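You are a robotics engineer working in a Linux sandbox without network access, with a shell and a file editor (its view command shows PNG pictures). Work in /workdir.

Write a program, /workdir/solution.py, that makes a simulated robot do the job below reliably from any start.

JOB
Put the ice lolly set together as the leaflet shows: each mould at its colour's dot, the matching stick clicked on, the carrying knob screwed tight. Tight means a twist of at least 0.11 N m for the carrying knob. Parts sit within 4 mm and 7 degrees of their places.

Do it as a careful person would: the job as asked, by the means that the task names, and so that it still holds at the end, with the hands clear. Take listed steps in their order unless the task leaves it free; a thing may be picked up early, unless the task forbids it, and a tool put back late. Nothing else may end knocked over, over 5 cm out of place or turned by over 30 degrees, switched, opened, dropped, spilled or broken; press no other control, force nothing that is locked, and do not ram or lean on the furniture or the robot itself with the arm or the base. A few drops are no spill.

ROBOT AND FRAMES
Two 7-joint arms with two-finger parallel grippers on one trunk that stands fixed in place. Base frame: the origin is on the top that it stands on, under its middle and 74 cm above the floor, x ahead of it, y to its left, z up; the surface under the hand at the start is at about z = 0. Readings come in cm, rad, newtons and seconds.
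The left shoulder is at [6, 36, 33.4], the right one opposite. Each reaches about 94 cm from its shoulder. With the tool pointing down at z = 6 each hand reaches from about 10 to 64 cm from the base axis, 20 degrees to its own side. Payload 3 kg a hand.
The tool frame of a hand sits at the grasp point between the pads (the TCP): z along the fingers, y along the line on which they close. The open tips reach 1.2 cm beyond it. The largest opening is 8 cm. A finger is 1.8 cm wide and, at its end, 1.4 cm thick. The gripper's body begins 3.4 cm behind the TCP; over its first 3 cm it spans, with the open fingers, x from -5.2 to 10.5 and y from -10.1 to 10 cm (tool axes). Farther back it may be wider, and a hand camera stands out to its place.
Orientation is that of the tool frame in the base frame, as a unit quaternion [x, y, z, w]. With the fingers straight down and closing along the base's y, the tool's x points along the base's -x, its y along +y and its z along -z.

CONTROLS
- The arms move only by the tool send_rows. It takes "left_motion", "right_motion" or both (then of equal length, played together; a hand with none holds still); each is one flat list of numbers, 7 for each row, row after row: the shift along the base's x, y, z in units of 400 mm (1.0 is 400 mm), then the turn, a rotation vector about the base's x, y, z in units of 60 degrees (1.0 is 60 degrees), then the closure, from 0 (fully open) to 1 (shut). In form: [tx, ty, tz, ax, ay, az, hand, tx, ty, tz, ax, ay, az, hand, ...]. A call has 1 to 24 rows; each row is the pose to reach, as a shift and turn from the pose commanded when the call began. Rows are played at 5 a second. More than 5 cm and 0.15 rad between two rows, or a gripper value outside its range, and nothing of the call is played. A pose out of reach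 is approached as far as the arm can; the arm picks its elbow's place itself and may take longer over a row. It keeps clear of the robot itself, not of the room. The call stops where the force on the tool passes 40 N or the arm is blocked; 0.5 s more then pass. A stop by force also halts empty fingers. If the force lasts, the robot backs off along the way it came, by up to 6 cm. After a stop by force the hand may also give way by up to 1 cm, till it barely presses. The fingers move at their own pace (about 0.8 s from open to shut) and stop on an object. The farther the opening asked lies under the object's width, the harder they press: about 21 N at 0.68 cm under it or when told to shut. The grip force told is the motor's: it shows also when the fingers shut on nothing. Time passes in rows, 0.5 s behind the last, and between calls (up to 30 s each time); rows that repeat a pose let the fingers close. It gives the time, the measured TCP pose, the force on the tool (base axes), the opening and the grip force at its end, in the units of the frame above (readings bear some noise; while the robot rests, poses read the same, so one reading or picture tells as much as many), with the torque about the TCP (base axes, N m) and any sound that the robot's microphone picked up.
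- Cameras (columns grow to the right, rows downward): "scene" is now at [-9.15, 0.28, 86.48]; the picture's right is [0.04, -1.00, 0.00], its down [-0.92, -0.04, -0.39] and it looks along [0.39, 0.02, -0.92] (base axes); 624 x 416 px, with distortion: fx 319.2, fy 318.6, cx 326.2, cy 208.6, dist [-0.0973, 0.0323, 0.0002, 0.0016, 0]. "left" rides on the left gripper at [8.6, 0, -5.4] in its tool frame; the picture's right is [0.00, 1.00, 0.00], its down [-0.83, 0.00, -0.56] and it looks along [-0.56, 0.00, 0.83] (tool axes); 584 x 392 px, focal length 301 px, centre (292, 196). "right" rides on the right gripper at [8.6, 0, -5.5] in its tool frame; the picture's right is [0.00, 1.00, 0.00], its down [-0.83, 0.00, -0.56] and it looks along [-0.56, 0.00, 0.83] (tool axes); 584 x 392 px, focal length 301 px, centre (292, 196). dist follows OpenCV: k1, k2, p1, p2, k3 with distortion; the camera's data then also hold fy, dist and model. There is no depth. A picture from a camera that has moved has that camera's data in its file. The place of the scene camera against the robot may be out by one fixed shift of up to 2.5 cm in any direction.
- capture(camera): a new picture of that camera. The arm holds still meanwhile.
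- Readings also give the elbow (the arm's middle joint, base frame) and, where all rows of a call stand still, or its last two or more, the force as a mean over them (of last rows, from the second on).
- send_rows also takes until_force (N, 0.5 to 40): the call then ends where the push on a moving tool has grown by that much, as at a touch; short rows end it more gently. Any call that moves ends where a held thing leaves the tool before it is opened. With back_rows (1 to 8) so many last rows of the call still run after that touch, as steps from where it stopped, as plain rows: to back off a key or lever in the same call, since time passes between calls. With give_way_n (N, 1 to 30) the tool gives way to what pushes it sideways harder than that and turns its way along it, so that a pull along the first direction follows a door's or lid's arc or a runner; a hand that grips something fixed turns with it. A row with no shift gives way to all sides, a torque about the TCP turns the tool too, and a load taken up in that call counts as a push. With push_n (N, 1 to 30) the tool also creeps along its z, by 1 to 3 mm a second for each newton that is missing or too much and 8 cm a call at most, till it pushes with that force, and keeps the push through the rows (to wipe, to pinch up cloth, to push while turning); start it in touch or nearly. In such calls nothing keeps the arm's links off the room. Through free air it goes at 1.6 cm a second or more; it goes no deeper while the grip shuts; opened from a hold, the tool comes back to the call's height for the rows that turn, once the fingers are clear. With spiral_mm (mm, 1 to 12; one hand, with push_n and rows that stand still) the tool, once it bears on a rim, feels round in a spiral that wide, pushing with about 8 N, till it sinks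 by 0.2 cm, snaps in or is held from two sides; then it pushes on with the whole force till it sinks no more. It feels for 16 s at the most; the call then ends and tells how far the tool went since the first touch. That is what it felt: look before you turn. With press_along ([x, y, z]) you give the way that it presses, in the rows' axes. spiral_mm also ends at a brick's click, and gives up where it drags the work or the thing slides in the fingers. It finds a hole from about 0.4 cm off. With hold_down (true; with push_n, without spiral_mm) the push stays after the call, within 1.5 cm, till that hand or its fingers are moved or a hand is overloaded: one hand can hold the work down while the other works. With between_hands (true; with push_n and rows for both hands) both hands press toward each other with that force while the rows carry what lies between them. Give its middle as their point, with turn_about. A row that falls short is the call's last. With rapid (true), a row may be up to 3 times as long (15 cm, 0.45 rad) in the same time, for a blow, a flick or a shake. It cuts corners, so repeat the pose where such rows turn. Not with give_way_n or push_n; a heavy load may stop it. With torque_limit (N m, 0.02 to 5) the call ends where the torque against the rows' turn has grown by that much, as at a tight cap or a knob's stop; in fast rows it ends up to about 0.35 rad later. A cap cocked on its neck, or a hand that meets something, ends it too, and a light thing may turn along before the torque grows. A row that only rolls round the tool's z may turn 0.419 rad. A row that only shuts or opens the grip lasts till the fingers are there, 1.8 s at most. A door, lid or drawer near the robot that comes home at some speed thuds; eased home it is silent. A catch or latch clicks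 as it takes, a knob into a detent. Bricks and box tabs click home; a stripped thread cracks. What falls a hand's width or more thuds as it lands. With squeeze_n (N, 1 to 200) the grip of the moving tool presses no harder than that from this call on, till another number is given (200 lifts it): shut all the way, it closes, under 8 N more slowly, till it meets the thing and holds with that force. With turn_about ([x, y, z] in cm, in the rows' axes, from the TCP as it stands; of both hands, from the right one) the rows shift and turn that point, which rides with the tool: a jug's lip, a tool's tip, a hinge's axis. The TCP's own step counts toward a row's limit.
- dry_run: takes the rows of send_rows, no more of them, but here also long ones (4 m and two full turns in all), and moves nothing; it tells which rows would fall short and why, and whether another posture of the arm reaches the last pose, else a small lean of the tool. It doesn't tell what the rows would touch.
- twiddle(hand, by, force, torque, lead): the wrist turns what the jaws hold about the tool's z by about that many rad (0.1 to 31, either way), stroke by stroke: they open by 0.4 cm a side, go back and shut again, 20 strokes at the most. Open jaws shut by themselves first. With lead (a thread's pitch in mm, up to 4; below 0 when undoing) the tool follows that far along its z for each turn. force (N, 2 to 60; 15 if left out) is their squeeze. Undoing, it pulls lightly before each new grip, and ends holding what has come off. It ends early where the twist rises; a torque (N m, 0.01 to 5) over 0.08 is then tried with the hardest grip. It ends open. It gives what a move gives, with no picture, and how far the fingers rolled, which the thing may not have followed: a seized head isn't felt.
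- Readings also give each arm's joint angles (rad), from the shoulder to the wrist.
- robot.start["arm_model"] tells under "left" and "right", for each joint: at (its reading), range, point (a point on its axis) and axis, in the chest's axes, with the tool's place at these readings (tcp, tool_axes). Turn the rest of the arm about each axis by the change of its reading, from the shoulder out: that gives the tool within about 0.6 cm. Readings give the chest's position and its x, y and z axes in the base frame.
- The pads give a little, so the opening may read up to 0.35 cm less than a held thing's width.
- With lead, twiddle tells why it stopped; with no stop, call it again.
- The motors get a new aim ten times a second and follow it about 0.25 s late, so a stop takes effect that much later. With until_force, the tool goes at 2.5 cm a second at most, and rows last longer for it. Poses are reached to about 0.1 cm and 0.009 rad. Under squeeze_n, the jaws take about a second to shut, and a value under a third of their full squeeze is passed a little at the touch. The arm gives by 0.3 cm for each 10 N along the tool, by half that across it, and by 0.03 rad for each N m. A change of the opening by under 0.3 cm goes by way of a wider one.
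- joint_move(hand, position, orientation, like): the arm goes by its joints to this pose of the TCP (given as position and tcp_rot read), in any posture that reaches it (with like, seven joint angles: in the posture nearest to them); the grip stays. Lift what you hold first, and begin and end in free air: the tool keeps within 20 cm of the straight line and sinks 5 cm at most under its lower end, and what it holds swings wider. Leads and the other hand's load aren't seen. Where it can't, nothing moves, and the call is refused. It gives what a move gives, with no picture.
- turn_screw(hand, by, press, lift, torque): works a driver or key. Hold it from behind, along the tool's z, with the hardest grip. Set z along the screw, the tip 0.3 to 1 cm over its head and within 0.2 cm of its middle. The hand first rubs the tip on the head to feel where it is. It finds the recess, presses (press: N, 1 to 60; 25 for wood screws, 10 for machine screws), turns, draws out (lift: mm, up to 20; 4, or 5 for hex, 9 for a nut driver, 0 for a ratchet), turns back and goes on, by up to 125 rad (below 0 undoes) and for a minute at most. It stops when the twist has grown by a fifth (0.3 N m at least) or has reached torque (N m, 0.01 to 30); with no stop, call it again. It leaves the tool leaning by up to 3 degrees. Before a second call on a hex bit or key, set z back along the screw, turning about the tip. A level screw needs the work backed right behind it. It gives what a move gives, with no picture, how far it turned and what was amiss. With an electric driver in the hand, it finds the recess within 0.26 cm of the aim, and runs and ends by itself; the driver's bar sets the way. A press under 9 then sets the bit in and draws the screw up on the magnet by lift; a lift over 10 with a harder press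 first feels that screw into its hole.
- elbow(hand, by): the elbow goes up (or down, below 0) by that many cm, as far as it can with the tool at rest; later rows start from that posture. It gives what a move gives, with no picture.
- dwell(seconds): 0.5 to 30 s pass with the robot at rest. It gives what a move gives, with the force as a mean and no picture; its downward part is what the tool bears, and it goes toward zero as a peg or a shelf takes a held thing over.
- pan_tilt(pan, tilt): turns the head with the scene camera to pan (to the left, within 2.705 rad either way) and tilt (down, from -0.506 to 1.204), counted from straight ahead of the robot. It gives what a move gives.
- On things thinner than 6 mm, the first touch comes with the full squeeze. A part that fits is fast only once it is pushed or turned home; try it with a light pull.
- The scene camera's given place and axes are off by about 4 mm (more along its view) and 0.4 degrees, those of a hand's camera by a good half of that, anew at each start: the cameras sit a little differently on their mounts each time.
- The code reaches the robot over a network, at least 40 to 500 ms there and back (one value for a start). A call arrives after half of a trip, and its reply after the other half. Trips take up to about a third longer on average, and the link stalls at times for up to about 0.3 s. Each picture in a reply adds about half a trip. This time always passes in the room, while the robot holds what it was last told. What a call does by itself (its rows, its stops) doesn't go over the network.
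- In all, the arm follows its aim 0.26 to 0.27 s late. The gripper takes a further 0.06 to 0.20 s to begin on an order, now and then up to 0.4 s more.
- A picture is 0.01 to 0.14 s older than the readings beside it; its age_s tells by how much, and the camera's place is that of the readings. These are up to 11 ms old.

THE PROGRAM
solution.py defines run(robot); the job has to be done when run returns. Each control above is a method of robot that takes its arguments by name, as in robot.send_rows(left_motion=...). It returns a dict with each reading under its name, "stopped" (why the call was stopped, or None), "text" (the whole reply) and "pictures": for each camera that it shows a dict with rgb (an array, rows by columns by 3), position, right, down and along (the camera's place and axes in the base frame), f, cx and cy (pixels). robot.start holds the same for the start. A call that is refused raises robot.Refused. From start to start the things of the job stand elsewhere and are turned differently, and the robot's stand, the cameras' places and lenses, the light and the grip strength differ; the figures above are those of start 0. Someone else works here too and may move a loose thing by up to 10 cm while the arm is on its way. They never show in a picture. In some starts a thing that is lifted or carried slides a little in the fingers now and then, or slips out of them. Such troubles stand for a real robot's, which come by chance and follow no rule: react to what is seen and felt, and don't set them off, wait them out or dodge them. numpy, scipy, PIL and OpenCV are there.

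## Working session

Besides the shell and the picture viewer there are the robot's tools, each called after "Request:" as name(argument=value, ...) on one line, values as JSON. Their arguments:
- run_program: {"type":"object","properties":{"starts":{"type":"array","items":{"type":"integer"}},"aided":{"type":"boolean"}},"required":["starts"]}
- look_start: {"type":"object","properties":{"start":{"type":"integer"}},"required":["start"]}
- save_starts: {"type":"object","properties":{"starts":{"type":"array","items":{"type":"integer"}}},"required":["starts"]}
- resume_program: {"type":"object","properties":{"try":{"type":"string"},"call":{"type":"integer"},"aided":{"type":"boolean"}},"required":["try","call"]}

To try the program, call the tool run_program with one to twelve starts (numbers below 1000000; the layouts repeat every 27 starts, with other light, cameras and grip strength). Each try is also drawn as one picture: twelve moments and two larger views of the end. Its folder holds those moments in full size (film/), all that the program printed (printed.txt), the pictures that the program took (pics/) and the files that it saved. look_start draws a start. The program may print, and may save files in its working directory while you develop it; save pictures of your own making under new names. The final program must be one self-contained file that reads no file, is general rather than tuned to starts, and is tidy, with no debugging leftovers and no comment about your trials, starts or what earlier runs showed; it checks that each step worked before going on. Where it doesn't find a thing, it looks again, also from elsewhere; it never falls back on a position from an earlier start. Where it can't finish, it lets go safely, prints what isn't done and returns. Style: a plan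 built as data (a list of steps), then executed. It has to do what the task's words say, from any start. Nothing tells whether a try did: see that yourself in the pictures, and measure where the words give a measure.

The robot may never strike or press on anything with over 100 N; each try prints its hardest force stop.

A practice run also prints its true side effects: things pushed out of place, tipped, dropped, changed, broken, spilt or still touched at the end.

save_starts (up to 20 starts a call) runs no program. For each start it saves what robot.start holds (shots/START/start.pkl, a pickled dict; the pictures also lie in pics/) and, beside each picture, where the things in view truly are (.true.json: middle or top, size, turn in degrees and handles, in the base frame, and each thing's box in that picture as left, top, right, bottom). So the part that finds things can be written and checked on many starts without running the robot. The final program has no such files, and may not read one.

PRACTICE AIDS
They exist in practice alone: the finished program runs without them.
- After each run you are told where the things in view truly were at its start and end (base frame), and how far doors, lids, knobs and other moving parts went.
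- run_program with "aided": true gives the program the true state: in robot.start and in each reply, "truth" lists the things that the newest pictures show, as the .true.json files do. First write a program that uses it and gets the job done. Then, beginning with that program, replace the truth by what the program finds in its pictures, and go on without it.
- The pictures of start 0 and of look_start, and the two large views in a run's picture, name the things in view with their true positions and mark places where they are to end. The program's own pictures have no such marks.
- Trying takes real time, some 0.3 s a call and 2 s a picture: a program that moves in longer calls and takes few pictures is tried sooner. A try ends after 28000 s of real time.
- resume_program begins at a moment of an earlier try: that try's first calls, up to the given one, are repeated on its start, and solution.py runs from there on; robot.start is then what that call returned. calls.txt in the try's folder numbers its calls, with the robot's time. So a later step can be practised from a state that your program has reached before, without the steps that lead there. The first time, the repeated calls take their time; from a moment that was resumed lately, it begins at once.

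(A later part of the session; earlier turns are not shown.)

```bash
cd /workdir && cat src/50_finding.py src/55_scene.py
```

```text
# ----------------------------------------------------------------------------
# Finding things in a set of pictures.
# ----------------------------------------------------------------------------

class Volume:
    """A grid of points and what each picture shows at them."""

    def __init__(self, views, low, high, step, solids=None):
        self.views, self.low, self.step = views, np.array(low, float), step
        self.points = np.stack(np.meshgrid(*[np.arange(a, b, step, dtype=np.float32) for a, b in zip(low, high)],
                                           indexing="ij"), -1)
        self.pixels, self.shown = [], []
        for view in views:
            pixels, depth = view.project(self.points)
            shown = view.frames(pixels) & (depth > 3) & (sample(view.unmasked(), pixels) > 0.9)
            if solids:
                shown[shown] = ~solids.hides(view.eye(), self.points[shown])
            self.pixels.append(np.float32(pixels[shown]))
            self.shown.append(shown)
        self.count = np.sum(self.shown, 0)

    def gather(self, image_of, blur, combine=np.add):
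        """The sum, or another combination, of one image for each picture."""
        result = np.zeros(self.count.shape, np.float32)
        for view, pixels, shown in zip(self.views, self.pixels, self.shown):
            image = cv2.GaussianBlur(image_of(view), (0, 0), blur)
            result[shown] = combine(result[shown], sample(image, pixels))
        return result

    def somewhere(self, image_of, blur=1.5):
        """High where at least one picture has it, and a half where none sees the point."""
        return np.where(self.count > 0, self.gather(image_of, blur, np.maximum), 0.5).astype(np.float32)

    def scan(self, values, centres, turns, probes):
        """The mean of values at the probes, for each centre and each turn of the probes about it."""
        strides = np.array([values.shape[1] * values.shape[2], values.shape[2], 1])
        offsets = (np.rint(apply(turns, probes) / self.step) @ strides).astype(np.int32)
        bases = (np.rint((centres - self.low) / self.step) @ strides).astype(np.int32)
        return np.array([values.take(base + offsets, mode="clip").mean(-1) for base in bases])


def lattice(xs, ys, zs):
    return np.array(list(itertools.product(xs, ys, zs)), float)


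def best_of(scores, centres, turns):
    centre, which = np.unravel_index(scores.argmax(), scores.shape)
    return shift(centres[centre]) @ turns[which], scores.max()


def find_rack(views):
    """The rack: a white plate with wood around it and a dot of each colour at its place."""
    top = Volume(views, (-8, -48, RACK_TOP), (70, 48, RACK_TOP + 0.1), 0.3)
    white = top.somewhere(lambda view: view.map("white"), 0.7)
    wood = top.somewhere(lambda view: view.map("wood"), 0.7)
    centres = top.points[40:-40:2, 40:-40:2][white[40:-40:2, 40:-40:2] > 0.4]
    if not len(centres):
        return None
    turns = turn(2, np.radians(np.arange(0, 360, 4)))
    scores = (top.scan(white - wood, centres, turns, lattice((-10.4, -3.6, 3.6, 10.4), (-5.9, 0, 5.9), [0]))
              + top.scan(wood, centres, turns, lattice((-12.4, 12.4), (-5, 0, 5), [0])))
    dots = 0
    for colour in COLOURS:
        share = top.gather(lambda view: view.map(colour), 0.7) / (top.count + 1)
        dots = dots + top.scan(np.minimum(share, 0.5) / 3, centres, turns, RACK_DOTS[colour][None] * [1, 1, 0])
    centre, which = np.unravel_index((scores + 3 * dots).argmax(), scores.shape)
    return shift(centres[centre] * [1, 1, 0]) @ turns[which] if dots[centre, which] > 0.4 else None


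def dot_edges(views, rack, solids, reach):
    edges = [Edges(view, DOTS[colour], colour, rack, solids, reach) for view in views for colour in COLOURS]
    return [found for found in edges if len(found.points) > 8 and found.weights.mean() > 0.5]


def calibrate(views, lenses, rack, solids):
    """Fits the rack's pose and the cameras' seats on their mounts to the dots; gives that pose."""
    spread = np.concatenate([ON_TABLE] + [MOUNT_SPREAD] * len(lenses))
    for reach in (0.8, 0.4, 0.2, 0.15):
        edges, seats = dot_edges(views, rack, solids, reach), [lens.offset for lens in lenses]

        def misses(step):
            for lens, seat, part in zip(lenses, seats, step[6:].reshape(-1, 6)):
                lens.offset = nudged(seat, part)
            moved = nudged(rack, step[:6])
            return np.concatenate([found.misses(moved) for found in edges])

        prior = np.concatenate([np.zeros(6)] + [difference(seat, np.eye(4)) for seat in seats])
        step = settle(lambda steps: np.array([misses(step) for step in steps]),
                      np.concatenate([found.weights for found in edges]), spread, prior, max(0.6, 4 * reach))
        misses(step)
        rack = nudged(rack, step[:6])
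    return rack


def find_table(views):
    """Where the wood ends at the back, at the right and at the left."""
    top = Volume(views, (0, -90, 0), (95, 90, 0.1), 0.25)
    wood = top.gather(lambda view: view.map("wood"), 0.7, np.maximum)[..., 0]
    seen = top.count[..., 0] > 0

    def end(axis, sign, beyond):
        share = (wood.sum(1 - axis) / (seen.sum(1 - axis) + 20))[::sign]
        places = np.moveaxis(top.points[..., 0, axis], axis, 0)[::sign, 0]
        drop = np.convolve(share, np.repeat([-1, 1], 6), "same")
        return places[np.argmax(drop * (sign * places > beyond))]

    return end(0, 1, 55), end(1, -1, 48), end(1, 1, 45)


def find_stand(volume, taken, low, high):
    """The drying stand: a grey plate with wood to be seen around it, its middle between low and high."""
    grey = 1 - volume.somewhere(lambda view: view.map("wood"))
    grey *= volume.somewhere(lambda view: np.maximum(view.map("white"), view.map("any")))
    centres = volume.points[:, :, round(STAND_TOP / volume.step)]
    centres = centres[grey[:, :, round(STAND_TOP / volume.step)] > 0.6]
    centres = centres[(taken.distances(centres).min(-1) > 6) & ((centres[:, :2] > low) & (centres[:, :2] < high)).all(1)]
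    if not len(centres):
        return None
    turns = turn(2, np.radians(np.arange(0, 180, 4)))
    inside = lattice(np.linspace(-11.3, 11.3, 7), np.linspace(-7.3, 7.3, 5), [0])
    around = np.concatenate([lattice(np.linspace(-11, 11, 6), (-10.3, 10.3), [0]),
                             lattice((-14.3, 14.3), np.linspace(-7, 7, 4), [0])])
    scores = volume.scan(grey, centres, turns, inside) - 0.6 * volume.scan(grey, centres, turns, around)
    T, score = best_of(scores, centres * [1, 1, 0], turns)
    return fit(volume.views, [(STAND, "white")], T, taken, ON_TABLE, (1.5, 1.0, 0.5, 0.3))[0] if score > 0.55 else None


def find_leaflet(volume, rack):
    """The leaflet: a large sloping face behind the rack, through which no wood is seen."""
    solid = 1 - volume.somewhere(lambda view: view.map("wood"))
    other = volume.somewhere(lambda view: 1 - view.map("paper"))
    centres = lattice(np.arange(round(rack[0, 3]) + 16, 75), np.arange(-30, 31), [0])
    turns = turn(2, np.radians(np.arange(-114, -65, 3)))
    slope = LEAFLET_TOP - LEAFLET_FOOT
    face = np.array([LEAFLET_FOOT + up * slope + [x, 0, 0]
                     for up in (0.04, 0.12, 0.3, 0.6) for x in np.linspace(-19.8, 19.8, 9)])
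    before = lattice(np.linspace(-19, 19, 9), [LEAFLET_FOOT[1] - 1.5], [0])
    ends, beside = (np.array([LEAFLET_FOOT + up * slope + [x, 0, 0] for up in (0.03, 0.1, 0.2, 0.3) for x in (-out, out)])
                    for out in (19.8, 22.4))
    scores = sum(weight * volume.scan(values, centres, turns, points) for weight, values, points in (
        (1, solid, face), (-0.6, other, face), (0.5, other, before), (1, solid, ends), (-0.5, solid, beside)))
    T, _ = best_of(scores, centres, turns)
    return fit(volume.views, [(LEAFLET, "paper")], T, Boxes(), ON_TABLE, (1.5, 1.0, 0.6))[0]


def find_heaps(volume, left_edge):
    """Boxes for the large patches of colour on the table, such as clothes."""
    heaps = Boxes()
    layer = round(2 / volume.step)
    for colour in COLOURS:
        share = volume.gather(lambda view: view.map(colour), 1.5)[:, :, layer] / np.maximum(volume.count[:, :, layer], 1)
        patches = ndimage.binary_opening((share > 0.55) & (volume.points[:, :, layer, 1] < left_edge - 1), np.ones((5, 5)))
        labels, count = ndimage.label(patches)
        for label in range(1, count + 1):
            xy = volume.points[:, :, layer, :2][labels == label]
            if len(xy) * volume.step ** 2 > 80:
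                variances, axes = np.linalg.eigh(np.cov(xy.T))
                a, b = 2 * np.sqrt(variances)
                spans = [(-u * a, u * a, -v * b, v * b, 0, top)
                         for u, v, top in ((0.85, 0.35, 4), (0.35, 0.85, 4), (0.62, 0.62, 8.5))]
                heaps += Boxes.spanning(*spans).at(flat_pose(*xy.mean(0), np.arctan2(axes[1, 0], axes[0, 0])))
    return heaps


def spread_out(points, count):
    chosen = [points[0]]
    distance = np.full(len(points), np.inf)
    for _ in range(count - 1):
        distance = np.minimum(distance, length(points - chosen[-1]))
        chosen.append(points[distance.argmax()])
    return np.array(chosen)


@functools.cache
def probes(shape):
    """Points within a shape, and points a little outside it."""
    points = lattice(*[np.arange(-reach, reach + 0.01, 0.15) for reach in (3.9, 3.0, 6.3)])
    distance = shape.boxes.distances(points).min(-1)
    return spread_out(points[distance < -0.12], 36), spread_out(points[np.abs(distance - 0.9) < 0.1], 44)


def presence(volume, colour, solids):
    """The share of the pictures that show a colour at each point.

    Those that cannot tell count less: another part is in front or, for white, no wood is behind.
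    """
    if colour == "white":
        unclear = {view: view.covered(solids) for view in volume.views}
    else:
        unclear = {view: np.maximum(view.map("any") - view.map(colour), 0) for view in volume.views}
    hits = volume.gather(lambda view: view.specks(colour) * (1 - unclear[view]), 0.7)
    return (hits + 0.1) / (volume.count - 0.7 * volume.gather(unclear.get, 0.7) + 0.4)


def sightings(volume, agreement, most=3):
    """The places where the pictures agree best."""
    strength = ndimage.gaussian_filter(agreement ** 3 * (volume.count > 1), 1.2 / volume.step, mode="constant")
    places, least = [], max(0.006, 0.1 * strength.max())
    while len(places) < most and strength.max() > least:
        places.append(volume.points.reshape(-1, 3)[strength.argmax()])
        strength[length((volume.points - places[-1]) * [1, 1, 0.5]) < 5.5] = 0
    return places


def lowest(shape, T):
    return apply(T, shape.points)[..., 2].min(-1)


def unlike(shape, A, B):
    """How far the points of a shape lie apart in two poses, whichever way round it is."""
    points = shape.boxes.corners().reshape(-1, 3) * ([0, 0, 1] if shape.is_round else 1)
    return np.minimum(*[length(apply(A, points * [s, s, 1]) - apply(B, points)).max(-1) for s in (1, -1)])


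def guesses(volume, values, shape, centres, turns, most):
    """The most promising poses of a shape, all different."""
    inside, outside = probes(shape)
    scores = volume.scan(values, centres, turns, inside) - 0.7 * volume.scan(values, centres, turns, outside)
    scores[centres[:, 2:] + lowest(shape, turns) < -0.6] = -1
    centre, which = np.unravel_index(np.argsort(-scores, None)[:400], scores.shape)
    poses, chosen = shift(centres[centre]) @ turns[which], []
    while len(poses) and len(chosen) < most:
        chosen.append(poses[0])
        poses = poses[unlike(shape, poses, poses[0]) > 2.2]
    return chosen


def stood_up(shape, T):
    """The nearest pose in which a shape stands upright, on the table or in a holder."""
    height = min(shape.heights, key=lambda height: abs(height - T[2, 3]))
    return flat_pose(T[0, 3], T[1, 3], np.arctan2(T[1, 0], T[0, 0]), height)


def stands(shape, T):
    distance, angle = apart(T, stood_up(shape, T))
    return distance < 0.3 and angle < 0.045


def fit_part(views, part, T, solids, reaches=(0.8, 0.5, 0.3, 0.2, 0.15)):
    """A part's pose near T, and how well it matches.  A pose within another thing matches less."""
    solids, found = solids.near(T[:3, 3], 40), []
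    if T[2, 2] > 0.9995:
        found.append(fit(views, part.outlines()[-1:], T, solids, UPRIGHT, reaches) + (0.0,))
        T, reaches = found[0][0], reaches[1:]
    found.append(fit(views, part.outlines(), T, solids, ANY_POSE, reaches) + (0.03 * len(found),))
    T, edges, _ = max(found, key=lambda one: match(one[1]) - one[2])
    points = apply(T, probes(part.shape)[0])
    if T[2, 2] > 0.97:
        points = points[points[:, 2] > T[2, 3] + 1.2]
    within = (solids.distances(points).min(-1, initial=9) < -0.15).mean()
    return T, match(edges) - within - 0.3 * max(0, -0.3 - lowest(part.shape, T))


def find_part(views, part, place, solids, upright):
    """The best pose of a part near a place, upright or lying anyhow; its match; the views used."""
    steps, count = np.arange(-3, 3.1), 1 if part.shape.is_round else 6
    if upright:
        turns, most = turn(2, np.arange(2 * count) * np.pi / (2 * count)), 1
        offsets = lattice(steps * 0.7, steps * 0.7, part.shape.heights)
    else:
        turns = frame_along(sphere_points(130), EX)[:, None] @ turn(2, np.arange(count) * np.pi / count)
        turns, most = turns.reshape(-1, 4, 4), 8
        offsets = lattice(steps, steps, np.arange(1.3, 6.5) + max(0, place[2] - 7))
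    views = sorted((view for view in views if view.frames(view.project(place)[0], -10)),
                   key=lambda view: length(view.eye() - place))[:6]
    volume = Volume(views, (*place[:2] - 9, -1), (*place[:2] + 9, 17), 0.45, solids.near(place, 12))
    values = presence(volume, part.colour, solids) ** 1.5
    poses = guesses(volume, values, part.shape, place * [1, 1, 0] + offsets, turns, most)
    if len(poses) > 3:
        rough = [fit_part(views, part, T, solids, (1.2, 0.8, 0.5)) for T in poses]
        poses = [T for T, _ in sorted(rough, key=lambda one: -one[1])[:3]]
    return max((fit_part(views, part, T, solids) + (views,) for T in poses), key=lambda one: one[1])
# ----------------------------------------------------------------------------
# What is known of the room.
# ----------------------------------------------------------------------------

HEAD = Boxes.spanning((-5.3, 5.3, -5.3, 5.3, 0, 8), (-11, 7.5, -3, 3, 7, 12), (-12, 2.2, -2.5, 2.5, 10, 95))
UNSEEN = Boxes.spanning((16, 100, -100, 100, 0, 27))
GOOD_MATCH, POOR_MATCH = 0.6, 0.3


class Scene:
    def __init__(self, start):
        self.rack, self.stand, self.leaflet = Thing("rack", RACK), Thing("stand", STAND), Thing("leaflet", LEAFLET)
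        parts = [Part(f"{colour} {kind}", shape, colour, shift(RACK_SLOTS[colour] + height * EZ))
                 for kind, shape, height in (("mould", MOULD, 4.5), ("stick", STICK, 7.6)) for colour in COLOURS]
        self.parts = {part.name: part for part in parts + [Part("knob", KNOB, "white", shift(0, 0, 11.0))]}
        self.head = HEAD.at(turn(2, start["head pan, tilt"][0]))
        arms = [Arm(start["arm_model"][name], start["chest position"]) for name in HANDS]
        self.feet = joined(arm.foot + column(5.8, -33, 0).at(shift(arm.shoulder)) for arm in arms)
        self.back, self.right, self.left = 66.0, -52.0, 50.0
        self.heaps, self.unseen, self.outdated = Boxes(), UNSEEN, True

    def furniture(self):
        """The table, the walls with the window's sill and handle, and the large things on it."""
        back, right = self.back + 0.8, self.right - 1.5
        room = Boxes.spanning((-100, 100, -100, 100, -10, 0), (back, 110, -100, 100, 0, 200),
                              (-100, 100, -110, right, 0, 200), (back - 6.5, back, -100, 100, 17, 25),
                              (back - 7, back, -100, 100, 52, 72))
        return room + self.head + joined(thing.solids() for thing in (self.rack, self.stand, self.leaflet))

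    def solids(self, without=()):
        loose = [part.solids() for part in self.parts.values() if part not in without]
        return self.furniture() + self.unseen + joined(loose + [self.heaps] * (self.heaps not in without))

    def in_rack(self, without=()):
        return joined(part.solids() for part in self.parts.values() if part.is_set and part not in without)

    def move_rack(self, T):
        for part in self.parts.values():
            if part.is_set:
                part.pose = T @ inverse(self.rack.pose) @ part.pose
        self.rack.pose = T

    def find_furniture(self, views):
        self.back, self.right, self.left = find_table(views)
        volume = Volume(views, (-5, -80, 0), (85, 80, 20), 1.0)
        self.leaflet.pose = find_leaflet(volume, self.rack.pose)
        self.stand.pose = find_stand(volume, self.rack.solids() + self.leaflet.solids() + self.feet,
                                     (8, self.right + 6), (self.back - 6, self.left - 6))
        self.heaps, self.unseen = find_heaps(volume, self.left), Boxes()

    def find_parts(self, views, wanted):
        """Looks for upright parts first, since they hide and explain much of the rest."""
        fixed = self.furniture() + self.heaps + self.feet
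        volume = Volume(views, (-8, self.right, 0.5), (self.back, self.left + 12, 13), 1.0, fixed[1:])
        free = fixed.distances(volume.points).min(-1) > 0.3
        agreement = {colour: presence(volume, colour, fixed) * free for colour in {part.colour for part in wanted}}
        for upright in (True, False):
            for part in wanted:
                twins = joined(other.solids() for other in self.parts.values()
                               if other is not part and other.colour == part.colour and other.match > GOOD_MATCH)
                apart_from_twins = twins.distances(volume.points).min(-1, initial=9) > 1.5
                for place in sightings(volume, agreement[part.colour] * apart_from_twins):
                    if part.match < GOOD_MATCH + 0.08:
                        self.find_near(views, part, place, upright)

    def find_near(self, views, part, place, upright):
        doubtful = [other for other in self.parts.values() if other is part or other.match < GOOD_MATCH]
        found = find_part(views, part, place, self.solids(doubtful), upright)
        if found[1] > max(part.match, POOR_MATCH):
            part.pose, part.match, part.views = found
```

```bash
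cd /workdir && cat src/60_robot.py src/65_planning.py
```

```text
# ----------------------------------------------------------------------------
# Driving the robot.
# ----------------------------------------------------------------------------

RESTING = np.array([0.0, -0.6, 0.0, 1.9, 0.0, 1.6, 0.0])


class Trouble(Exception):
    """Something went other than planned."""


class NoWay(Trouble):
    """An arm cannot get to where it should; nothing else has happened."""


class Hand:
    """One arm with its gripper and camera, as last read.

    aim is the pose last commanded; held is the pose of the load in the tool's frame, and
    release the opening that lets go of it.
    """

    def __init__(self, name, start):
        self.name, self.lens = name, Lens()
        self.arm = Arm(start["arm_model"][name], np.array(start["chest position"]))
        self.read(start)
        self.aim, self.closure = self.tool, 0.0
        self.load, self.held, self.release = None, np.eye(4), WIDEST
        self.barred = []

    def read(self, reply):
        self.q = np.array(reply[self.name + "_joint angles"])
        self.tool = pose(Rotation.from_quat(reply[self.name + "_tcp_rot"]).as_matrix(),
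                         reply[self.name + "_position"])
        self.opening = reply[self.name + "_opening"]
        self.torque = np.array(reply[self.name + "_wrist_torque"])

    def lag(self, goal):
        """The shift that is missing from the tool to a pose."""
        return (goal - self.tool)[:3, 3]

    def room_to_roll(self):
        """How far the last joint lets the tool turn anticlockwise and clockwise."""
        return (self.q[6] - self.arm.low[6], self.arm.high[6] - self.q[6])[::int(self.arm.mirror)]

    def carried(self, without=None):
        """The gripper and its load, in the tool's frame."""
        boxes = gripper(self.opening)
        return boxes if self.load in (None, without) else boxes + self.load.shape.boxes.at(self.held)

    def outline(self, without=None):
        """The arm and all it carries as boxes, for telling what they hide."""
        frames = self.arm.frames(self.q)
        links = Boxes(frames[BALL_LINK] @ shift(self.arm.ball_places), np.outer(BALL_RADIUS, [0.9] * 3))
        return links + self.arm.foot + self.carried(without).at(self.tool)

    def unbarred(self, q):
        """Which postures are unlike those that the arm would not go to."""
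        return np.abs(q[:, None] - np.reshape(self.barred, (-1, 7))).max(-1).min(-1, initial=9) > 0.2


class Robot:
    """Moves the two hands clear of each other and of what the scene holds."""

    def __init__(self, link, scene):
        self.link, self.scene = link, scene
        self.hands = [Hand(name, link.start) for name in HANDS]
        self.dice, self.sounds = np.random.default_rng(0), []

    def other(self, hand):
        return self.hands[hand is self.hands[0]]

    def holder(self, part):
        return next((hand for hand in self.hands if hand.load is part), None)

    def call(self, control, **arguments):
        reply = getattr(self.link, control)(**arguments)
        for hand in self.hands:
            hand.read(reply)
        if reply.get("heard"):
            self.sounds.append(str(reply["heard"]))
        return reply

    def picture(self, hand, of_load=None):
        picture = self.link.capture(camera=hand.name)["pictures"][hand.name]
        return View(picture, hand.tool, hand.lens, joined(either.outline(of_load) for either in self.hands))

    def space(self, hand, carried, other_at=RESTING, without=()):
        """The hand's space with the other arm in some posture, or with only that arm's root."""
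        other = self.other(hand)
        solids = self.scene.solids(without) + other.arm.foot
        frames = other.arm.frames(RESTING if other_at is None else other_at)
        if other_at is None:
            return Space(hand.arm, carried, solids, other.arm.balls(frames)[ROOT_BALLS])
        return Space(hand.arm, carried, solids + other.carried().at(frames[6]), other.arm.balls(frames))

    def travel(self, hand, goal, tool=None):
        """Goes through free air to a posture; tool is the exact pose wanted there.

        Where the robot will not take a leg, other and roomier ways are tried.
        """
        barred = []
        for margin in TRAVEL_MARGIN * np.array([1, 2.5, 4, 2.5, 1.5, 1]):
            space = self.space(hand, hand.carried(), self.other(hand).q)
            way = space.route(hand.q, goal, self.dice, margin, barred)
            if way is None and not barred:
                break
            for q in [q for a, b in zip([hand.q] + way, way) for q in space.legs(a, b)] if way else []:
                if not self.swing(hand, q, tool if q is way[-1] and tool is not None else hand.arm.tool(q)):
                    barred.append((hand.q + q) / 2)
                    break
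                if q is way[-1]:
                    return
        hand.barred.append(goal)
        raise NoWay(f"no way for the {hand.name} arm")

    def swing(self, hand, q, tool):
        """Goes straight to a posture; tells whether the robot took it."""
        try:
            reply = self.call("joint_move", hand=hand.name, position=tool[:3, 3].tolist(), like=q.tolist(),
                              orientation=Rotation.from_matrix(tool[:3, :3]).as_quat().tolist())
        except self.link.Refused:
            return False
        hand.aim = hand.tool if reply["stopped"] else tool
        if reply["stopped"]:
            self.scene.outdated = True
            raise Trouble(f"the {hand.name} arm was stopped on its way")
        return np.abs(hand.q - q).max() < 0.4

    def rest(self, hand):
        if np.abs(hand.q - RESTING).max() > 0.15:
            self.travel(hand, RESTING)

    def go(self, hand, goal, tool=None):
        """Travels with the other arm out of the way."""
        self.rest(self.other(hand))
        self.travel(hand, goal, tool)

    def rows(self, hand, poses, **options):
        """Plays poses as rows; tells whether they ran to their end."""
        steps = difference(hand.aim, np.array(poses))
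        rows = np.column_stack([steps / np.repeat([40.0, np.pi / 3], 3), np.full(len(steps), hand.closure)])
        reply = self.call("send_rows", **{hand.name + "_motion": rows.ravel().tolist()}, **options)
        fell_short = any("out of reach" in key for key in reply) and length(hand.lag(poses[-1])) > 0.3
        if fell_short or "push_n" in options or "measured" in (reply["stopped"] or ""):
            hand.aim = hand.tool
        elif reply["stopped"]:
            share = -hand.lag(hand.aim) @ steps[-1, :3] / (steps[-1, :3] @ steps[-1, :3] + 1e-9)
            hand.aim = nudged(hand.aim, share * steps[-1])
        else:
            hand.aim = poses[-1]
        return not (reply["stopped"] or fell_short)

    def glide(self, hand, goal, step=1.5, **options):
        """Moves the tool in a straight line and lets it come to rest; tells whether it got there."""
        move = difference(hand.aim, goal)
        count = int(max(length(move[:3]) / step, length(move[3:]) / 0.08)) + 1
        poses = list(nudged(hand.aim, np.linspace(0, 1, count + 1)[1:, None] * move)) + [goal]
        return all(self.rows(hand, poses[first:first + 24], **options) for first in range(0, len(poses), 24))

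    def roll(self, hand, angle, advance=0.0, **options):
        """Turns the tool clockwise about its own axis while it goes ahead along it."""
        shares = np.linspace(0, 1, int(abs(angle) / 0.3) + 2)[1:]
        return self.rows(hand, hand.aim @ turn(2, angle * shares) @ shift(np.outer(shares, advance * EZ)), **options)

    def jaws(self, hand, opening, **options):
        hand.closure = float(np.clip(1 - opening / WIDEST, 0, 1))
        self.rows(hand, [hand.aim], **options)
# ----------------------------------------------------------------------------
# Choosing grips.  Costs are in no unit: 0 is as easy as can be, 2 is about
# the bother of passing a part to the other hand.
# ----------------------------------------------------------------------------

HOVER, RISE, PASSING_COST = 5.0, 8.0, 2.0
MEETING_PLACES = np.array([(34, -12, 26), (34, 12, 26), (38, 0, 36)], float)

# Where a shape may be held: the point, the axis along which the fingers close, the width
# there, the cost, and by how many degrees the pads may be askew and still get a hold.
GRIP_SITES = {
    MOULD: [((0, 0, 3.6), EY, 2.5, 0.0, 30), ((0, 0, 3.6), EX, 4.5, 0.6, 15),
            ((0, 0, -1.6), EY, 2.15, 0.2, 30), ((0, 0, -1.6), EX, 4.15, 0.3, 15)],
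    STICK: [((0, 0, 3.3), EY, 1.2, 0.0, 45), ((0, 0, 3.1), EX, 2.2, 0.7, 30),
            ((0, 0, -2.0), EY, 0.3, 0.1, 45), ((0, 0, -3.4), EY, 0.3, 0.2, 45),
            ((0, 0, -2.0), EX, 1.2, 0.3, 30), ((0, 0, -3.4), EX, 1.2, 0.4, 30),
            ((0, 0, 1.1), EY, 3.2, 1.5, 15), ((0, 0, 1.1), EX, 5.4, 1.5, 15),
            ((-2.25, 0, 0.8), EZ, 1.0, 1.0, 30), ((2.25, 0, 0.8), EZ, 1.0, 1.0, 30),
            ((0, -1.35, 1.1), EZ, 0.4, 0.5, 45), ((0, 1.35, 1.1), EZ, 0.4, 0.5, 45)],
    KNOB: [((0, 0, 4.4), EY, 3.1, 0.0, 15), ((0, 0, 0.3), EY, 1.2, 0.2, 45), ((0, 0, -2.3), EY, 1.2, 0.3, 45)]}

# tool is in the part's frame; short is how far the TCP stays back from the point that is held.
GRIP = np.dtype([("tool", float, (4, 4)), ("width", float), ("opening", float), ("short", float),
                 ("cost", float), ("play", float), ("number", int)])


def swept(tool, opening):
    """The gripper on its way in to a pose."""
    return [gripper(opening).at(backed(tool, by)) for by in (0, HOVER / 2, HOVER)]


def least_gap(solids, sweep):
    return np.min([solids.gap(boxes, 1.5) for boxes in sweep], 0)


def tightness(gap, least=0.1):
    return np.where(gap < least, np.inf, 2.5 * np.maximum(0.8 - gap, 0))


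@functools.cache
def grips_of(shape):
    """All the grips with the pads flat on a shape."""
    grips = []
    for point, axis, width, cost, play in GRIP_SITES[shape]:
        ahead = EX if axis is EZ else -EZ
        site = pose(np.stack([np.cross(axis, ahead), axis, ahead], -1), point)
        for pitch, flip, short in itertools.product(np.radians(np.arange(0, 360, 15)), (0, np.pi), (0, 0.5, 0.9)):
            tool = backed(site @ turn(1, pitch) @ turn(2, flip), short)
            if least_gap(shape.boxes, swept(tool, width + 1.4) + [gripper(width + 0.3).at(tool)]) > 0.05:
                for spin in np.radians(np.arange(0, 180, 30) if shape.is_round else [0]):
                    grips.append((turn(2, spin) @ tool, width, width + 1.4, short, cost + 1.6 * short,
                                  np.radians(play + 1), len(grips)))
    return np.array(grips, GRIP).view(np.recarray)


@functools.cache
def askew_grips(shape):
    """The grips, and the same turned a little off.  Closing the pads squares the part up again."""
    spins = np.concatenate([[0 * EX]] + [ring(np.radians(15 * k), 0, 4 + 4 * k)[:, [0, 2, 1]] for k in (1, 2, 3)])
    number, which = np.nonzero(length(spins) < grips_of(shape).play[:, None])
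    grips, angle = grips_of(shape)[number], length(spins[which])
    contact = shift(np.outer(grips.short, EZ))
    grips.tool = grips.tool @ contact @ pose(rotation_of(spins[which])) @ inverse(contact)
    grips.opening = np.minimum(grips.opening + 2.2 * angle, WIDEST - 0.1)
    grips.cost += 2.2 * angle / np.sqrt(grips.play)
    return grips


@functools.cache
def room_for(shape, number):
    """Which grips leave room for the other hand to take the grip of that number."""
    grips = grips_of(shape)
    return least_gap(joined(swept(grips.tool[number], grips.opening[number])), swept(grips.tool, grips.opening)) > 0.8


class Planner:
    def __init__(self, robot):
        self.robot, self.scene = robot, robot.scene

    def reach(self, hand, paths, without=(), other_at=RESTING):
        q, cost = self.robot.space(hand, GRIPPER_BODY, other_at, without).reach(paths)
        return q, np.where(hand.unbarred(q), cost, np.inf)

    def settings(self, hand, part, grips, openings):
        """For each grip: the cost of setting the part in, the posture above its seat, and that seat."""
        count = 6 if part.shape.is_round else 2
        seats = part.seat @ turn(2, np.arange(count) * 2 * np.pi / count)
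        tools = (self.scene.rack.pose @ seats @ grips[:, None]).reshape(-1, 4, 4)
        lean = np.arccos(np.clip(-tools[:, 2, 2], -1, 1))
        cost = np.where(lean < (0.3 if part.shape.is_round else 1.1), lean + lean ** 2, np.inf)
        near = self.scene.solids([part]).near(tools[0, :3, 3], 35)
        some = np.flatnonzero(cost < np.inf)
        opening = np.repeat(openings, count)[some]
        sweep = swept(tools[some], opening) + [gripper(opening).at(raised(tools[some], by)) for by in (2, RISE / 2)]
        cost[some] += tightness(least_gap(near, sweep), 0.25)
        some, q = np.flatnonzero(cost < np.inf), np.zeros((len(tools), 7))
        q[some], effort = self.reach(hand, np.stack([backed(tools[some], HOVER), tools[some],
                                                     raised(tools[some], RISE)], 1), [part])
        cost[some] += effort
        best = cost.reshape(-1, count).argmin(1)
        rows = np.arange(len(grips)) * count + best
        return cost[rows], q[rows], seats[best]

    def onward(self, part):
        """For each hand: what it would cost to get the part to its seat from each of its grips."""
        grips = grips_of(part.shape)
        deep = grips[(grips.short < 0.6) & (grips.cost < 1.0)]
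        setting = {hand: self.settings(hand, part, deep.tool, deep.opening)[0] for hand in self.robot.hands}
        costs = {}
        for hand, own in setting.items():
            others = setting[self.robot.other(hand)] + deep.cost
            cost = np.full(len(grips), (own + deep.cost).min() + 2.5 * PASSING_COST)
            cost[deep.number] = np.minimum(cost[deep.number], own)
            for k in np.argsort(others)[:10]:
                cost = np.minimum(cost, np.where(room_for(part.shape, deep.number[k]), others[k] + PASSING_COST, np.inf))
            costs[hand] = cost
        return costs

    def surroundings(self, part):
        """What the fingers must not touch near a part, and what they may brush."""
        lying = [other for other in self.scene.parts.values() if other.pose is not None and other.pose[2, 2] < 0.85]
        soft = joined(other.solids() for other in lying if other is not part) + self.scene.heaps
        hard = self.scene.solids(lying + [part, self.scene.heaps]) + self.scene.feet
        floor = lowest(part.shape, part.pose)
        if 0.7 < floor < BLOCK_TOP + 0.5 and part.pose[2, 2] < 0.85:
            hard += Boxes.spanning((-9, 9, -9, 9, 0, floor)).at(shift(part.pose[:3, 3] * [1, 1, 0]))
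        return hard.near(part.pose[:3, 3], 35), soft

    def way_out(self, part, hard):
        """The shifts that free a part: out of its holder, or from under what overhangs it."""
        if part.pose[2, 2] > 0.85:
            return np.outer((0.25, RISE / 2, RISE), part.pose[:3, 2])
        asides = np.concatenate([[0 * EX]] + [ring(by, 0.25) for by in (2, 4, 7)])
        ways = np.stack([asides, asides + 2.5 * EZ, asides + 5.5 * EZ], 1)
        on_the_way = np.concatenate([ways[:, :1] / 2 + 0.3 * EZ, ways + 0.3 * EZ, ways + 1.5 * EZ], 1)
        gaps = hard.gap(part.shape.boxes.at(shift(on_the_way) @ part.pose)).min(1)
        return ways[(np.minimum(gaps, -0.3) - 0.05 * length(asides)).argmax()]

    def pick(self, part):
        """The best hand and grip for a part, the posture to hover in, and the way out."""
        hard, soft = self.surroundings(part)
        way_out, onward = self.way_out(part, hard), self.onward(part)
        grips = askew_grips(part.shape)
        tools = part.pose @ grips.tool
        cost = grips.cost + 0.4 * (1 + tools[:, 2, 2])
        for failed in part.failed_grips:
            distance, angle = apart(tools, failed)
            cost += 1.5 * np.exp(-(distance / 2) ** 2 - (angle / 0.5) ** 2)
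        hope = cost + np.minimum(*onward.values())[grips.number]
        hope[(tools[:, 2, 2] > 0.1) | (gripper(0).at(tools).T[..., 2, 3].min(-1) < 0.5)] = np.inf
        order, best = np.argsort(hope), (np.inf,)
        for some in np.split(order, np.arange(150, len(order), 150)):
            if hope[some[0]] >= best[0] - 0.1:
                break
            cost[some] += self.crowding(part, grips[some], hard, soft, way_out)
            for hand in self.robot.hands:
                total = cost[some] + onward[hand][grips.number[some]]
                few = np.argsort(total)[:min(50, np.sum(total < best[0]))]
                paths = [shift(by) @ tools[some[few]] for by in way_out[::-1]] + [backed(tools[some[few]], HOVER)]
                q, effort = self.reach(hand, np.stack(paths, 1), [part])
                if len(few) and (total[few] + effort).min() < best[0]:
                    k = (total[few] + effort).argmin()
                    best = total[few[k]] + effort[k], hand, grips[some[few[k]]], q[k], way_out
        if best[0] == np.inf:
            raise Trouble("no grip that an arm can reach")
        return best[1:]

    @staticmethod
    def crowding(part, grips, hard, soft, way_out):
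        """The cost of too little room for each grip, and of a poor view from where it hovers."""
        tools = part.pose @ grips.tool
        cost = tightness(hard.gap(gripper(grips.opening).at(tools), 1.5))
        some = cost < np.inf
        if some.any():
            sweep = swept(tools[some], grips.opening[some])
            carried = [gripper(grips.width[some]).at(shift(by) @ tools[some]) for by in way_out]
            points = apply(part.pose, probes(part.shape)[0])
            eyes = (backed(tools[some], HOVER) @ CAMERA_MOUNT)[:, :3, 3]
            cost[some] = (tightness(least_gap(hard, sweep + carried)) + tightness(least_gap(soft, sweep), -0.8)
                          + np.where(least_gap(part.solids(), sweep) < 0.05, np.inf, 0)
                          + [1.5 * (hard + soft).hides(eye, points).mean() for eye in eyes])
        return cost

    def from_above(self, part, point):
        """The best hand to come straight down on a point with, and the posture and pose to hover in."""
        tools = shift(point) @ turn(1, np.pi) @ turn(2, np.arange(12) * np.pi / 6)
        options = []
        for hand in self.robot.hands:
            q, cost = self.reach(hand, np.stack([tools, backed(tools, HOVER)], 1), [part])
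            options += zip(cost + 0.1 * length(q - hand.q), [hand] * len(q), q, backed(tools, HOVER))
        best = min(options, key=lambda option: option[0])
        if best[0] == np.inf:
            raise NoWay("no arm reaches it from above")
        return best[1:]

    def passing(self, giver, opening):
        """The other hand's best grip on the giver's load, and both postures and tool poses to meet in."""
        taker, part = self.robot.other(giver), giver.load
        grips = grips_of(part.shape)
        gap = least_gap(joined(swept(inverse(giver.held), opening)), swept(grips.tool, grips.opening))
        cost = grips.cost + self.onward(part)[taker] + np.where(gap < 0.4, np.inf, 0.6 * np.maximum(2 - gap, 0))
        for k in np.argsort(cost)[:min(6, np.sum(cost < np.inf))]:
            meeting = self.meeting(giver, taker, grips[k])
            if meeting:
                return (grips[k],) + meeting
        raise Trouble("the hands cannot meet")

    def meeting(self, giver, taker, grip):
        turns = frame_along(sphere_points(60), EX)[:, None] @ turn(2, np.arange(10) * np.pi / 5)
        places = (shift(MEETING_PLACES)[:, None, None] @ turns).reshape(-1, 4, 4)
        giving, taking = places @ inverse(giver.held), places @ grip.tool
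        ease = sum(tools[:, :3, 2] @ [0.1, -0.6 * np.sign(hand.arm.shoulder[1]), -0.8]
                   for hand, tools in ((giver, giving), (taker, taking)))
        some = np.argsort(-ease)[:120]
        giving, taking = giving[some], taking[some]
        q_giver, giver_cost = self.reach(giver, np.stack([backed(giving, HOVER), giving], 1), other_at=None)
        q_taker, taker_cost = self.reach(taker, np.stack([taking, backed(taking, HOVER)], 1), other_at=None)
        cost = giver_cost + taker_cost + 0.02 * giving[:, 2, 3]
        for k in np.argsort(cost)[:30]:
            if cost[k] == np.inf:
                break
            close = taker.arm.follow(q_taker[k], taking[k])[0]
            space = Space(taker.arm, GRIPPER_BODY, GRIPPER_BODY.at(giving[k]), giver.arm.balls(giver.arm.frames(q_giver[k])))
            if (space.clearance(np.array([q_taker[k], close])).min() > 0.3
                    and self.robot.space(giver, giver.carried()).clearance(q_giver[k, None]) > TRAVEL_MARGIN):
                return q_giver[k], giving[k], q_taker[k], backed(taking[k], HOVER)
        return None
```

```bash
cd /workdir && cat src/70_looking.py src/90_plan.py
```

```text
# ----------------------------------------------------------------------------
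# Looking with the hand cameras.
# ----------------------------------------------------------------------------

# From where to where the left hand looks over its half of the table; the right does the same.
OVERVIEW = [((50, 38, 44), (48, 42, 0)), ((34, 42, 42), (24, 42, 0)),
            ((26, 14, 42), (24, 26, 0)), ((46, 6, 42), (38, 6, 0))]
FROM_ELSEWHERE = [((30, 4, 40), (10, 10, 0)), ((26, 26, 40), (46, 30, 0)), ((54, 26, 44), (64, 32, 0)),
                  ((52, 44, 40), (34, 30, 0)), ((28, 46, 42), (8, 54, 0))]
CLOSE = 22.0
SLID = np.array([0.4, 0.08, 0.3, 0.012, 0.012, 0.012])
PIVOTED = np.array([0.8, 0.12, 0.8, 0.02, 0.25, 0.02])
NEAR_BY = np.array([0.4, 0.4, 0.3, 0.06, 0.06, 0.08])
STANDING = np.array([0.4, 0.4, 0.03, 0.003, 0.003, 0.08])
IN_RACK = np.array([0.3, 0.3, 1e-3, 1e-4, 1e-4, 0.03])


def clarity(edges):
    """Like match, but for however little of the outline is in view; None if that is too little."""
    contrast = np.concatenate([np.zeros(0)] + [found.contrast for found in edges])
    return contrast.mean() if len(contrast) > 20 else None


class Eyes:
    def __init__(self, robot):
        self.robot, self.scene = robot, robot.scene

    def look(self, hands, eyes, target, eye_costs):
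        """A picture of the target from one of the eyes, or None if no hand gets there."""
        cameras = frame_along(target - eyes, EY)[:, None] @ turn(2, np.arange(12) * np.pi / 6)
        cameras[..., :3, 3] = eyes[:, None]
        tools = cameras.reshape(-1, 4, 4) @ inverse(CAMERA_MOUNT)
        options = []
        for hand in hands:
            space = self.robot.space(hand, hand.carried())
            fitting = np.flatnonzero(space.solids.gap(space.carried.at(tools)) > TRAVEL_MARGIN)
            q, index = hand.arm.postures(tools[fitting], margin=0.15)
            cost = hand.arm.awkwardness(q) + 0.2 * length(q - hand.q) + eye_costs[fitting[index] // 12]
            q, cost = q[hand.unbarred(q)], cost[hand.unbarred(q)]
            best = space.cheapest(q, cost)
            if best is not None:
                options.append((cost[best], hand, q[best]))
        for _, hand, q in sorted(options, key=lambda option: option[0]):
            with contextlib.suppress(NoWay):
                self.robot.go(hand, q)
                return self.robot.picture(hand)
        return None

    def look_from(self, hand, eye, target):
        asides = np.concatenate([[0 * EX, 4 * EZ], ring(4, 0, 4), ring(6, 7, 4)])
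        view = self.look([hand], eye + asides, np.array(target, float), 0.08 * length(asides))
        return [view] if view else []

    def look_closely(self, part):
        """A picture of a part from near by, from a side that it has not been seen from yet."""
        points, middle = apply(part.pose, probes(part.shape)[0]), part.pose[:3, 3]
        directions, solids = sphere_points(130)[:39], self.scene.solids([part]) + self.scene.feet
        costs = 1 - directions[:, 2] + [4 * solids.hides(middle + CLOSE * way, points).mean() for way in directions]
        for view in self.close_views(part):
            costs += 2 * ramp(directions @ unit(view.eye() - middle), 0.65, 1)
        return self.look(self.robot.hands, middle + CLOSE * directions, middle, costs)

    @staticmethod
    def close_views(part):
        return [view for view in part.views if length(view.eye() - part.pose[:3, 3]) < CLOSE + 4]

    def sweep(self, outlooks):
        views = []
        for hand in self.robot.hands:
            side = np.array([1, np.sign(hand.arm.shoulder[1]), 1])
            own = [view for eye, target in outlooks for view in self.look_from(hand, side * eye, side * target)]
            if own:
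                hand.lens.balance(own)
            views += own
        return views

    def view_rack(self):
        """Pictures of the rack from both of its long sides, with both hands."""
        views = []
        for hand, ahead in zip(self.robot.hands, (1, -1)):
            middle = apply(self.scene.rack.pose, [RACK_TOP * EZ])[0]
            for eye in apply(self.scene.rack.pose, [(5 * ahead, 12, 30), (-5 * ahead, -12, 30)]):
                views += self.look_from(hand, eye, middle)
        return views

    def survey(self, outlooks):
        """Finds everything anew, and learns how the cameras sit on their mounts."""
        scene, lenses = self.scene, [hand.lens for hand in self.robot.hands]
        for hand in self.robot.hands:
            self.robot.rest(hand)
        scene.unseen, scene.outdated = UNSEEN, True
        views = self.sweep(outlooks)
        rack = find_rack(views)
        if rack is None:
            views += self.sweep(FROM_ELSEWHERE)
            rack = find_rack(views)
        if rack is None:
            raise Trouble("the rack is not to be seen")
        wanted = [part for part in scene.parts.values() if not part.is_set and not self.robot.holder(part)]
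        for part in wanted:
            part.forget()
        scene.move_rack(rack)
        scene.move_rack(calibrate(views, lenses, scene.rack.pose, scene.in_rack()))
        scene.find_furniture(views)
        scene.find_parts(views, wanted)
        scene.move_rack(calibrate(views + self.view_rack(), lenses, scene.rack.pose, scene.in_rack()))
        scene.outdated = False

    def lose_track(self, thing):
        self.scene.outdated = True
        return Trouble(f"the {thing.name} is not where it was")

    def locate(self, part):
        """Makes sure of a part's pose; one that lies about is looked at from near by."""
        if part.pose is None:
            self.survey(OVERVIEW + FROM_ELSEWHERE)
        if part.pose is None:
            raise Trouble(f"the {part.name} is not to be seen")
        for _ in range(4):
            if part.match > GOOD_MATCH and (part.pose[2, 2] > 0.99 or len(self.close_views(part)) > 1):
                return
            view = self.look_closely(part)
            if view is None:
                return
            part.views = part.views + [view]
            part.pose, part.match = fit_part(part.views, part, part.pose, self.scene.solids([part]))
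            if part.match < GOOD_MATCH:
                self.scene.find_near(part.views, part, part.pose[:3, 3], upright=False)
            if self.refit(part, view, NEAR_BY / 4)[1] < 0.3:
                raise self.lose_track(part)

    def refit(self, part, view, spread=NEAR_BY):
        """A part's pose in one new picture, and how clearly it is there."""
        solids = self.scene.solids([part])
        if stands(part.shape, part.pose):
            T, edges = fit([view], part.top(), stood_up(part.shape, part.pose), solids, np.minimum(spread, STANDING))
        else:
            T, edges = fit([view], part.outlines(), part.pose, solids, spread)
        return T, clarity(edges) or 0.0

    def confirm(self, hand, part):
        """Updates the pose of the part that the hand hovers over."""
        T, seen = self.refit(part, self.robot.picture(hand))
        if seen < 0.45 or unlike(part.shape, T, part.pose) > 2:
            raise self.lose_track(part)
        part.pose = T

    def inspect(self, hand, views, may_pivot=True):
        """Measures how the load lies in the fingers; the first view is the hand's own.

        Gives how clearly it is there, or None if too little of it would be in view.
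        """
        tool, solids = views[0].given @ inverse(CAMERA_MOUNT), self.scene.furniture()

        def attempt(guess, spread, doubt):
            T, edges = fit(views, hand.load.outlines(), tool @ guess @ hand.held, solids, spread, frame=tool)
            return match(edges) - doubt, inverse(tool) @ T, clarity(edges)

        best = attempt(np.eye(4), SLID, 0)
        guesses = [(0, 0, 0)] + list(itertools.product((0, -0.3, 0.3, -0.6, 0.6), (-0.5, 0.5), (0, 1)))
        for pitch, x, z in guesses if may_pivot and best[2] is not None else []:
            found = attempt(turn(1, pitch) @ shift(x, 0, z), PIVOTED, 0.04 + 0.1 * abs(pitch))
            best = max(best, found, key=lambda one: one[0])
            if (best[2] or 0) > 0.75:
                break
        if (best[2] or 0) > (0.45 if may_pivot else 0.65):
            hand.held = best[1]
        return best[2]

    def find_rack_again(self, view, hiding):
        """Updates the rack's pose from its dots in one picture."""
        rack, edges = fit([view], [(DOTS[colour], colour) for colour in COLOURS], self.scene.rack.pose, hiding,
                          IN_RACK, (0.8, 0.4, 0.2, 0.15))
        if (clarity(edges) or 0) < 0.4:
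            raise self.lose_track(self.scene.rack)
        self.scene.move_rack(rack)

    def find_seat(self, hand, view, seat):
        """Where the load has to go, from a picture taken above its seat."""
        scene, part = self.scene, hand.load
        load = part.shape.boxes.at(hand.tool @ hand.held)
        if part.shape is not STICK:
            self.find_rack_again(view, scene.in_rack() + load)
            return scene.rack.pose @ seat
        with contextlib.suppress(Trouble):
            self.find_rack_again(view, scene.in_rack() + load)
        mould = scene.parts[f"{part.colour} mould"]
        mould.pose, edges = fit([view], [(MOUTH, part.colour)], scene.rack.pose @ mould.seat,
                                scene.in_rack([mould]) + load, IN_RACK * [1, 1, 1, 1, 1, 2], (0.6, 0.4, 0.2, 0.15))
        if (clarity(edges) or 0) < 0.4:
            raise self.lose_track(mould)
        return mould.pose @ inverse(mould.seat) @ seat

    def sits_right(self, part, views):
        """Whether pictures show the part in its seat."""
        T, edges = fit(views, part.top(), part.pose, self.scene.in_rack([part]), STANDING)
        return (clarity(edges) or 0) > 0.35 and unlike(part.shape, T, self.scene.rack.pose @ part.seat) < 1.0
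# ----------------------------------------------------------------------------
# The job.
# ----------------------------------------------------------------------------

# A step works on a part till that part has the state named; first the parts in needs have to be set.
Step = namedtuple("Step", "text action part state needs")

LEAFLET_ORDER = ("yellow", "orange", "red", "purple", "blue", "green")
PLAN = ([Step(f"set the {colour} mould at its dot", Worker.set_in, f"{colour} mould", "is_set", [])
         for colour in LEAFLET_ORDER]
        + [Step(f"click the {colour} stick on", Worker.set_in, f"{colour} stick", "is_set", [f"{colour} mould"])
           for colour in LEAFLET_ORDER]
        + [Step("start the carrying knob on its stud", Worker.set_in, "knob", "is_set", []),
           Step("screw the carrying knob tight", Worker.tighten, "knob", "is_tight", ["knob"])])
ATTEMPTS, ROUNDS = 5, 1


def is_done(step, parts):
    return getattr(parts[step.part], step.state)


def carry_out(step, worker):
    """Tries a step until it has been seen to work."""
    parts = worker.scene.parts
    for _ in range(ATTEMPTS):
        if is_done(step, parts) or not all(parts[name].is_set for name in step.needs):
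            return
        try:
            step.action(worker, parts[step.part])
        except Trouble as trouble:
            print(f"Trying to {step.text}: {trouble}.")
    if not is_done(step, parts):
        worker.withdraw()


def run(robot):
    worker = Worker(robot)
    with contextlib.suppress(Trouble):
        worker.get_ready()
    for _ in range(ROUNDS):
        for step in PLAN:
            carry_out(step, worker)
    worker.withdraw()
    undone = [step.text for step in PLAN if not is_done(step, worker.scene.parts)]
    print("Not done: " + "; ".join(undone) + "." if undone else "The lolly set is put together.")
```

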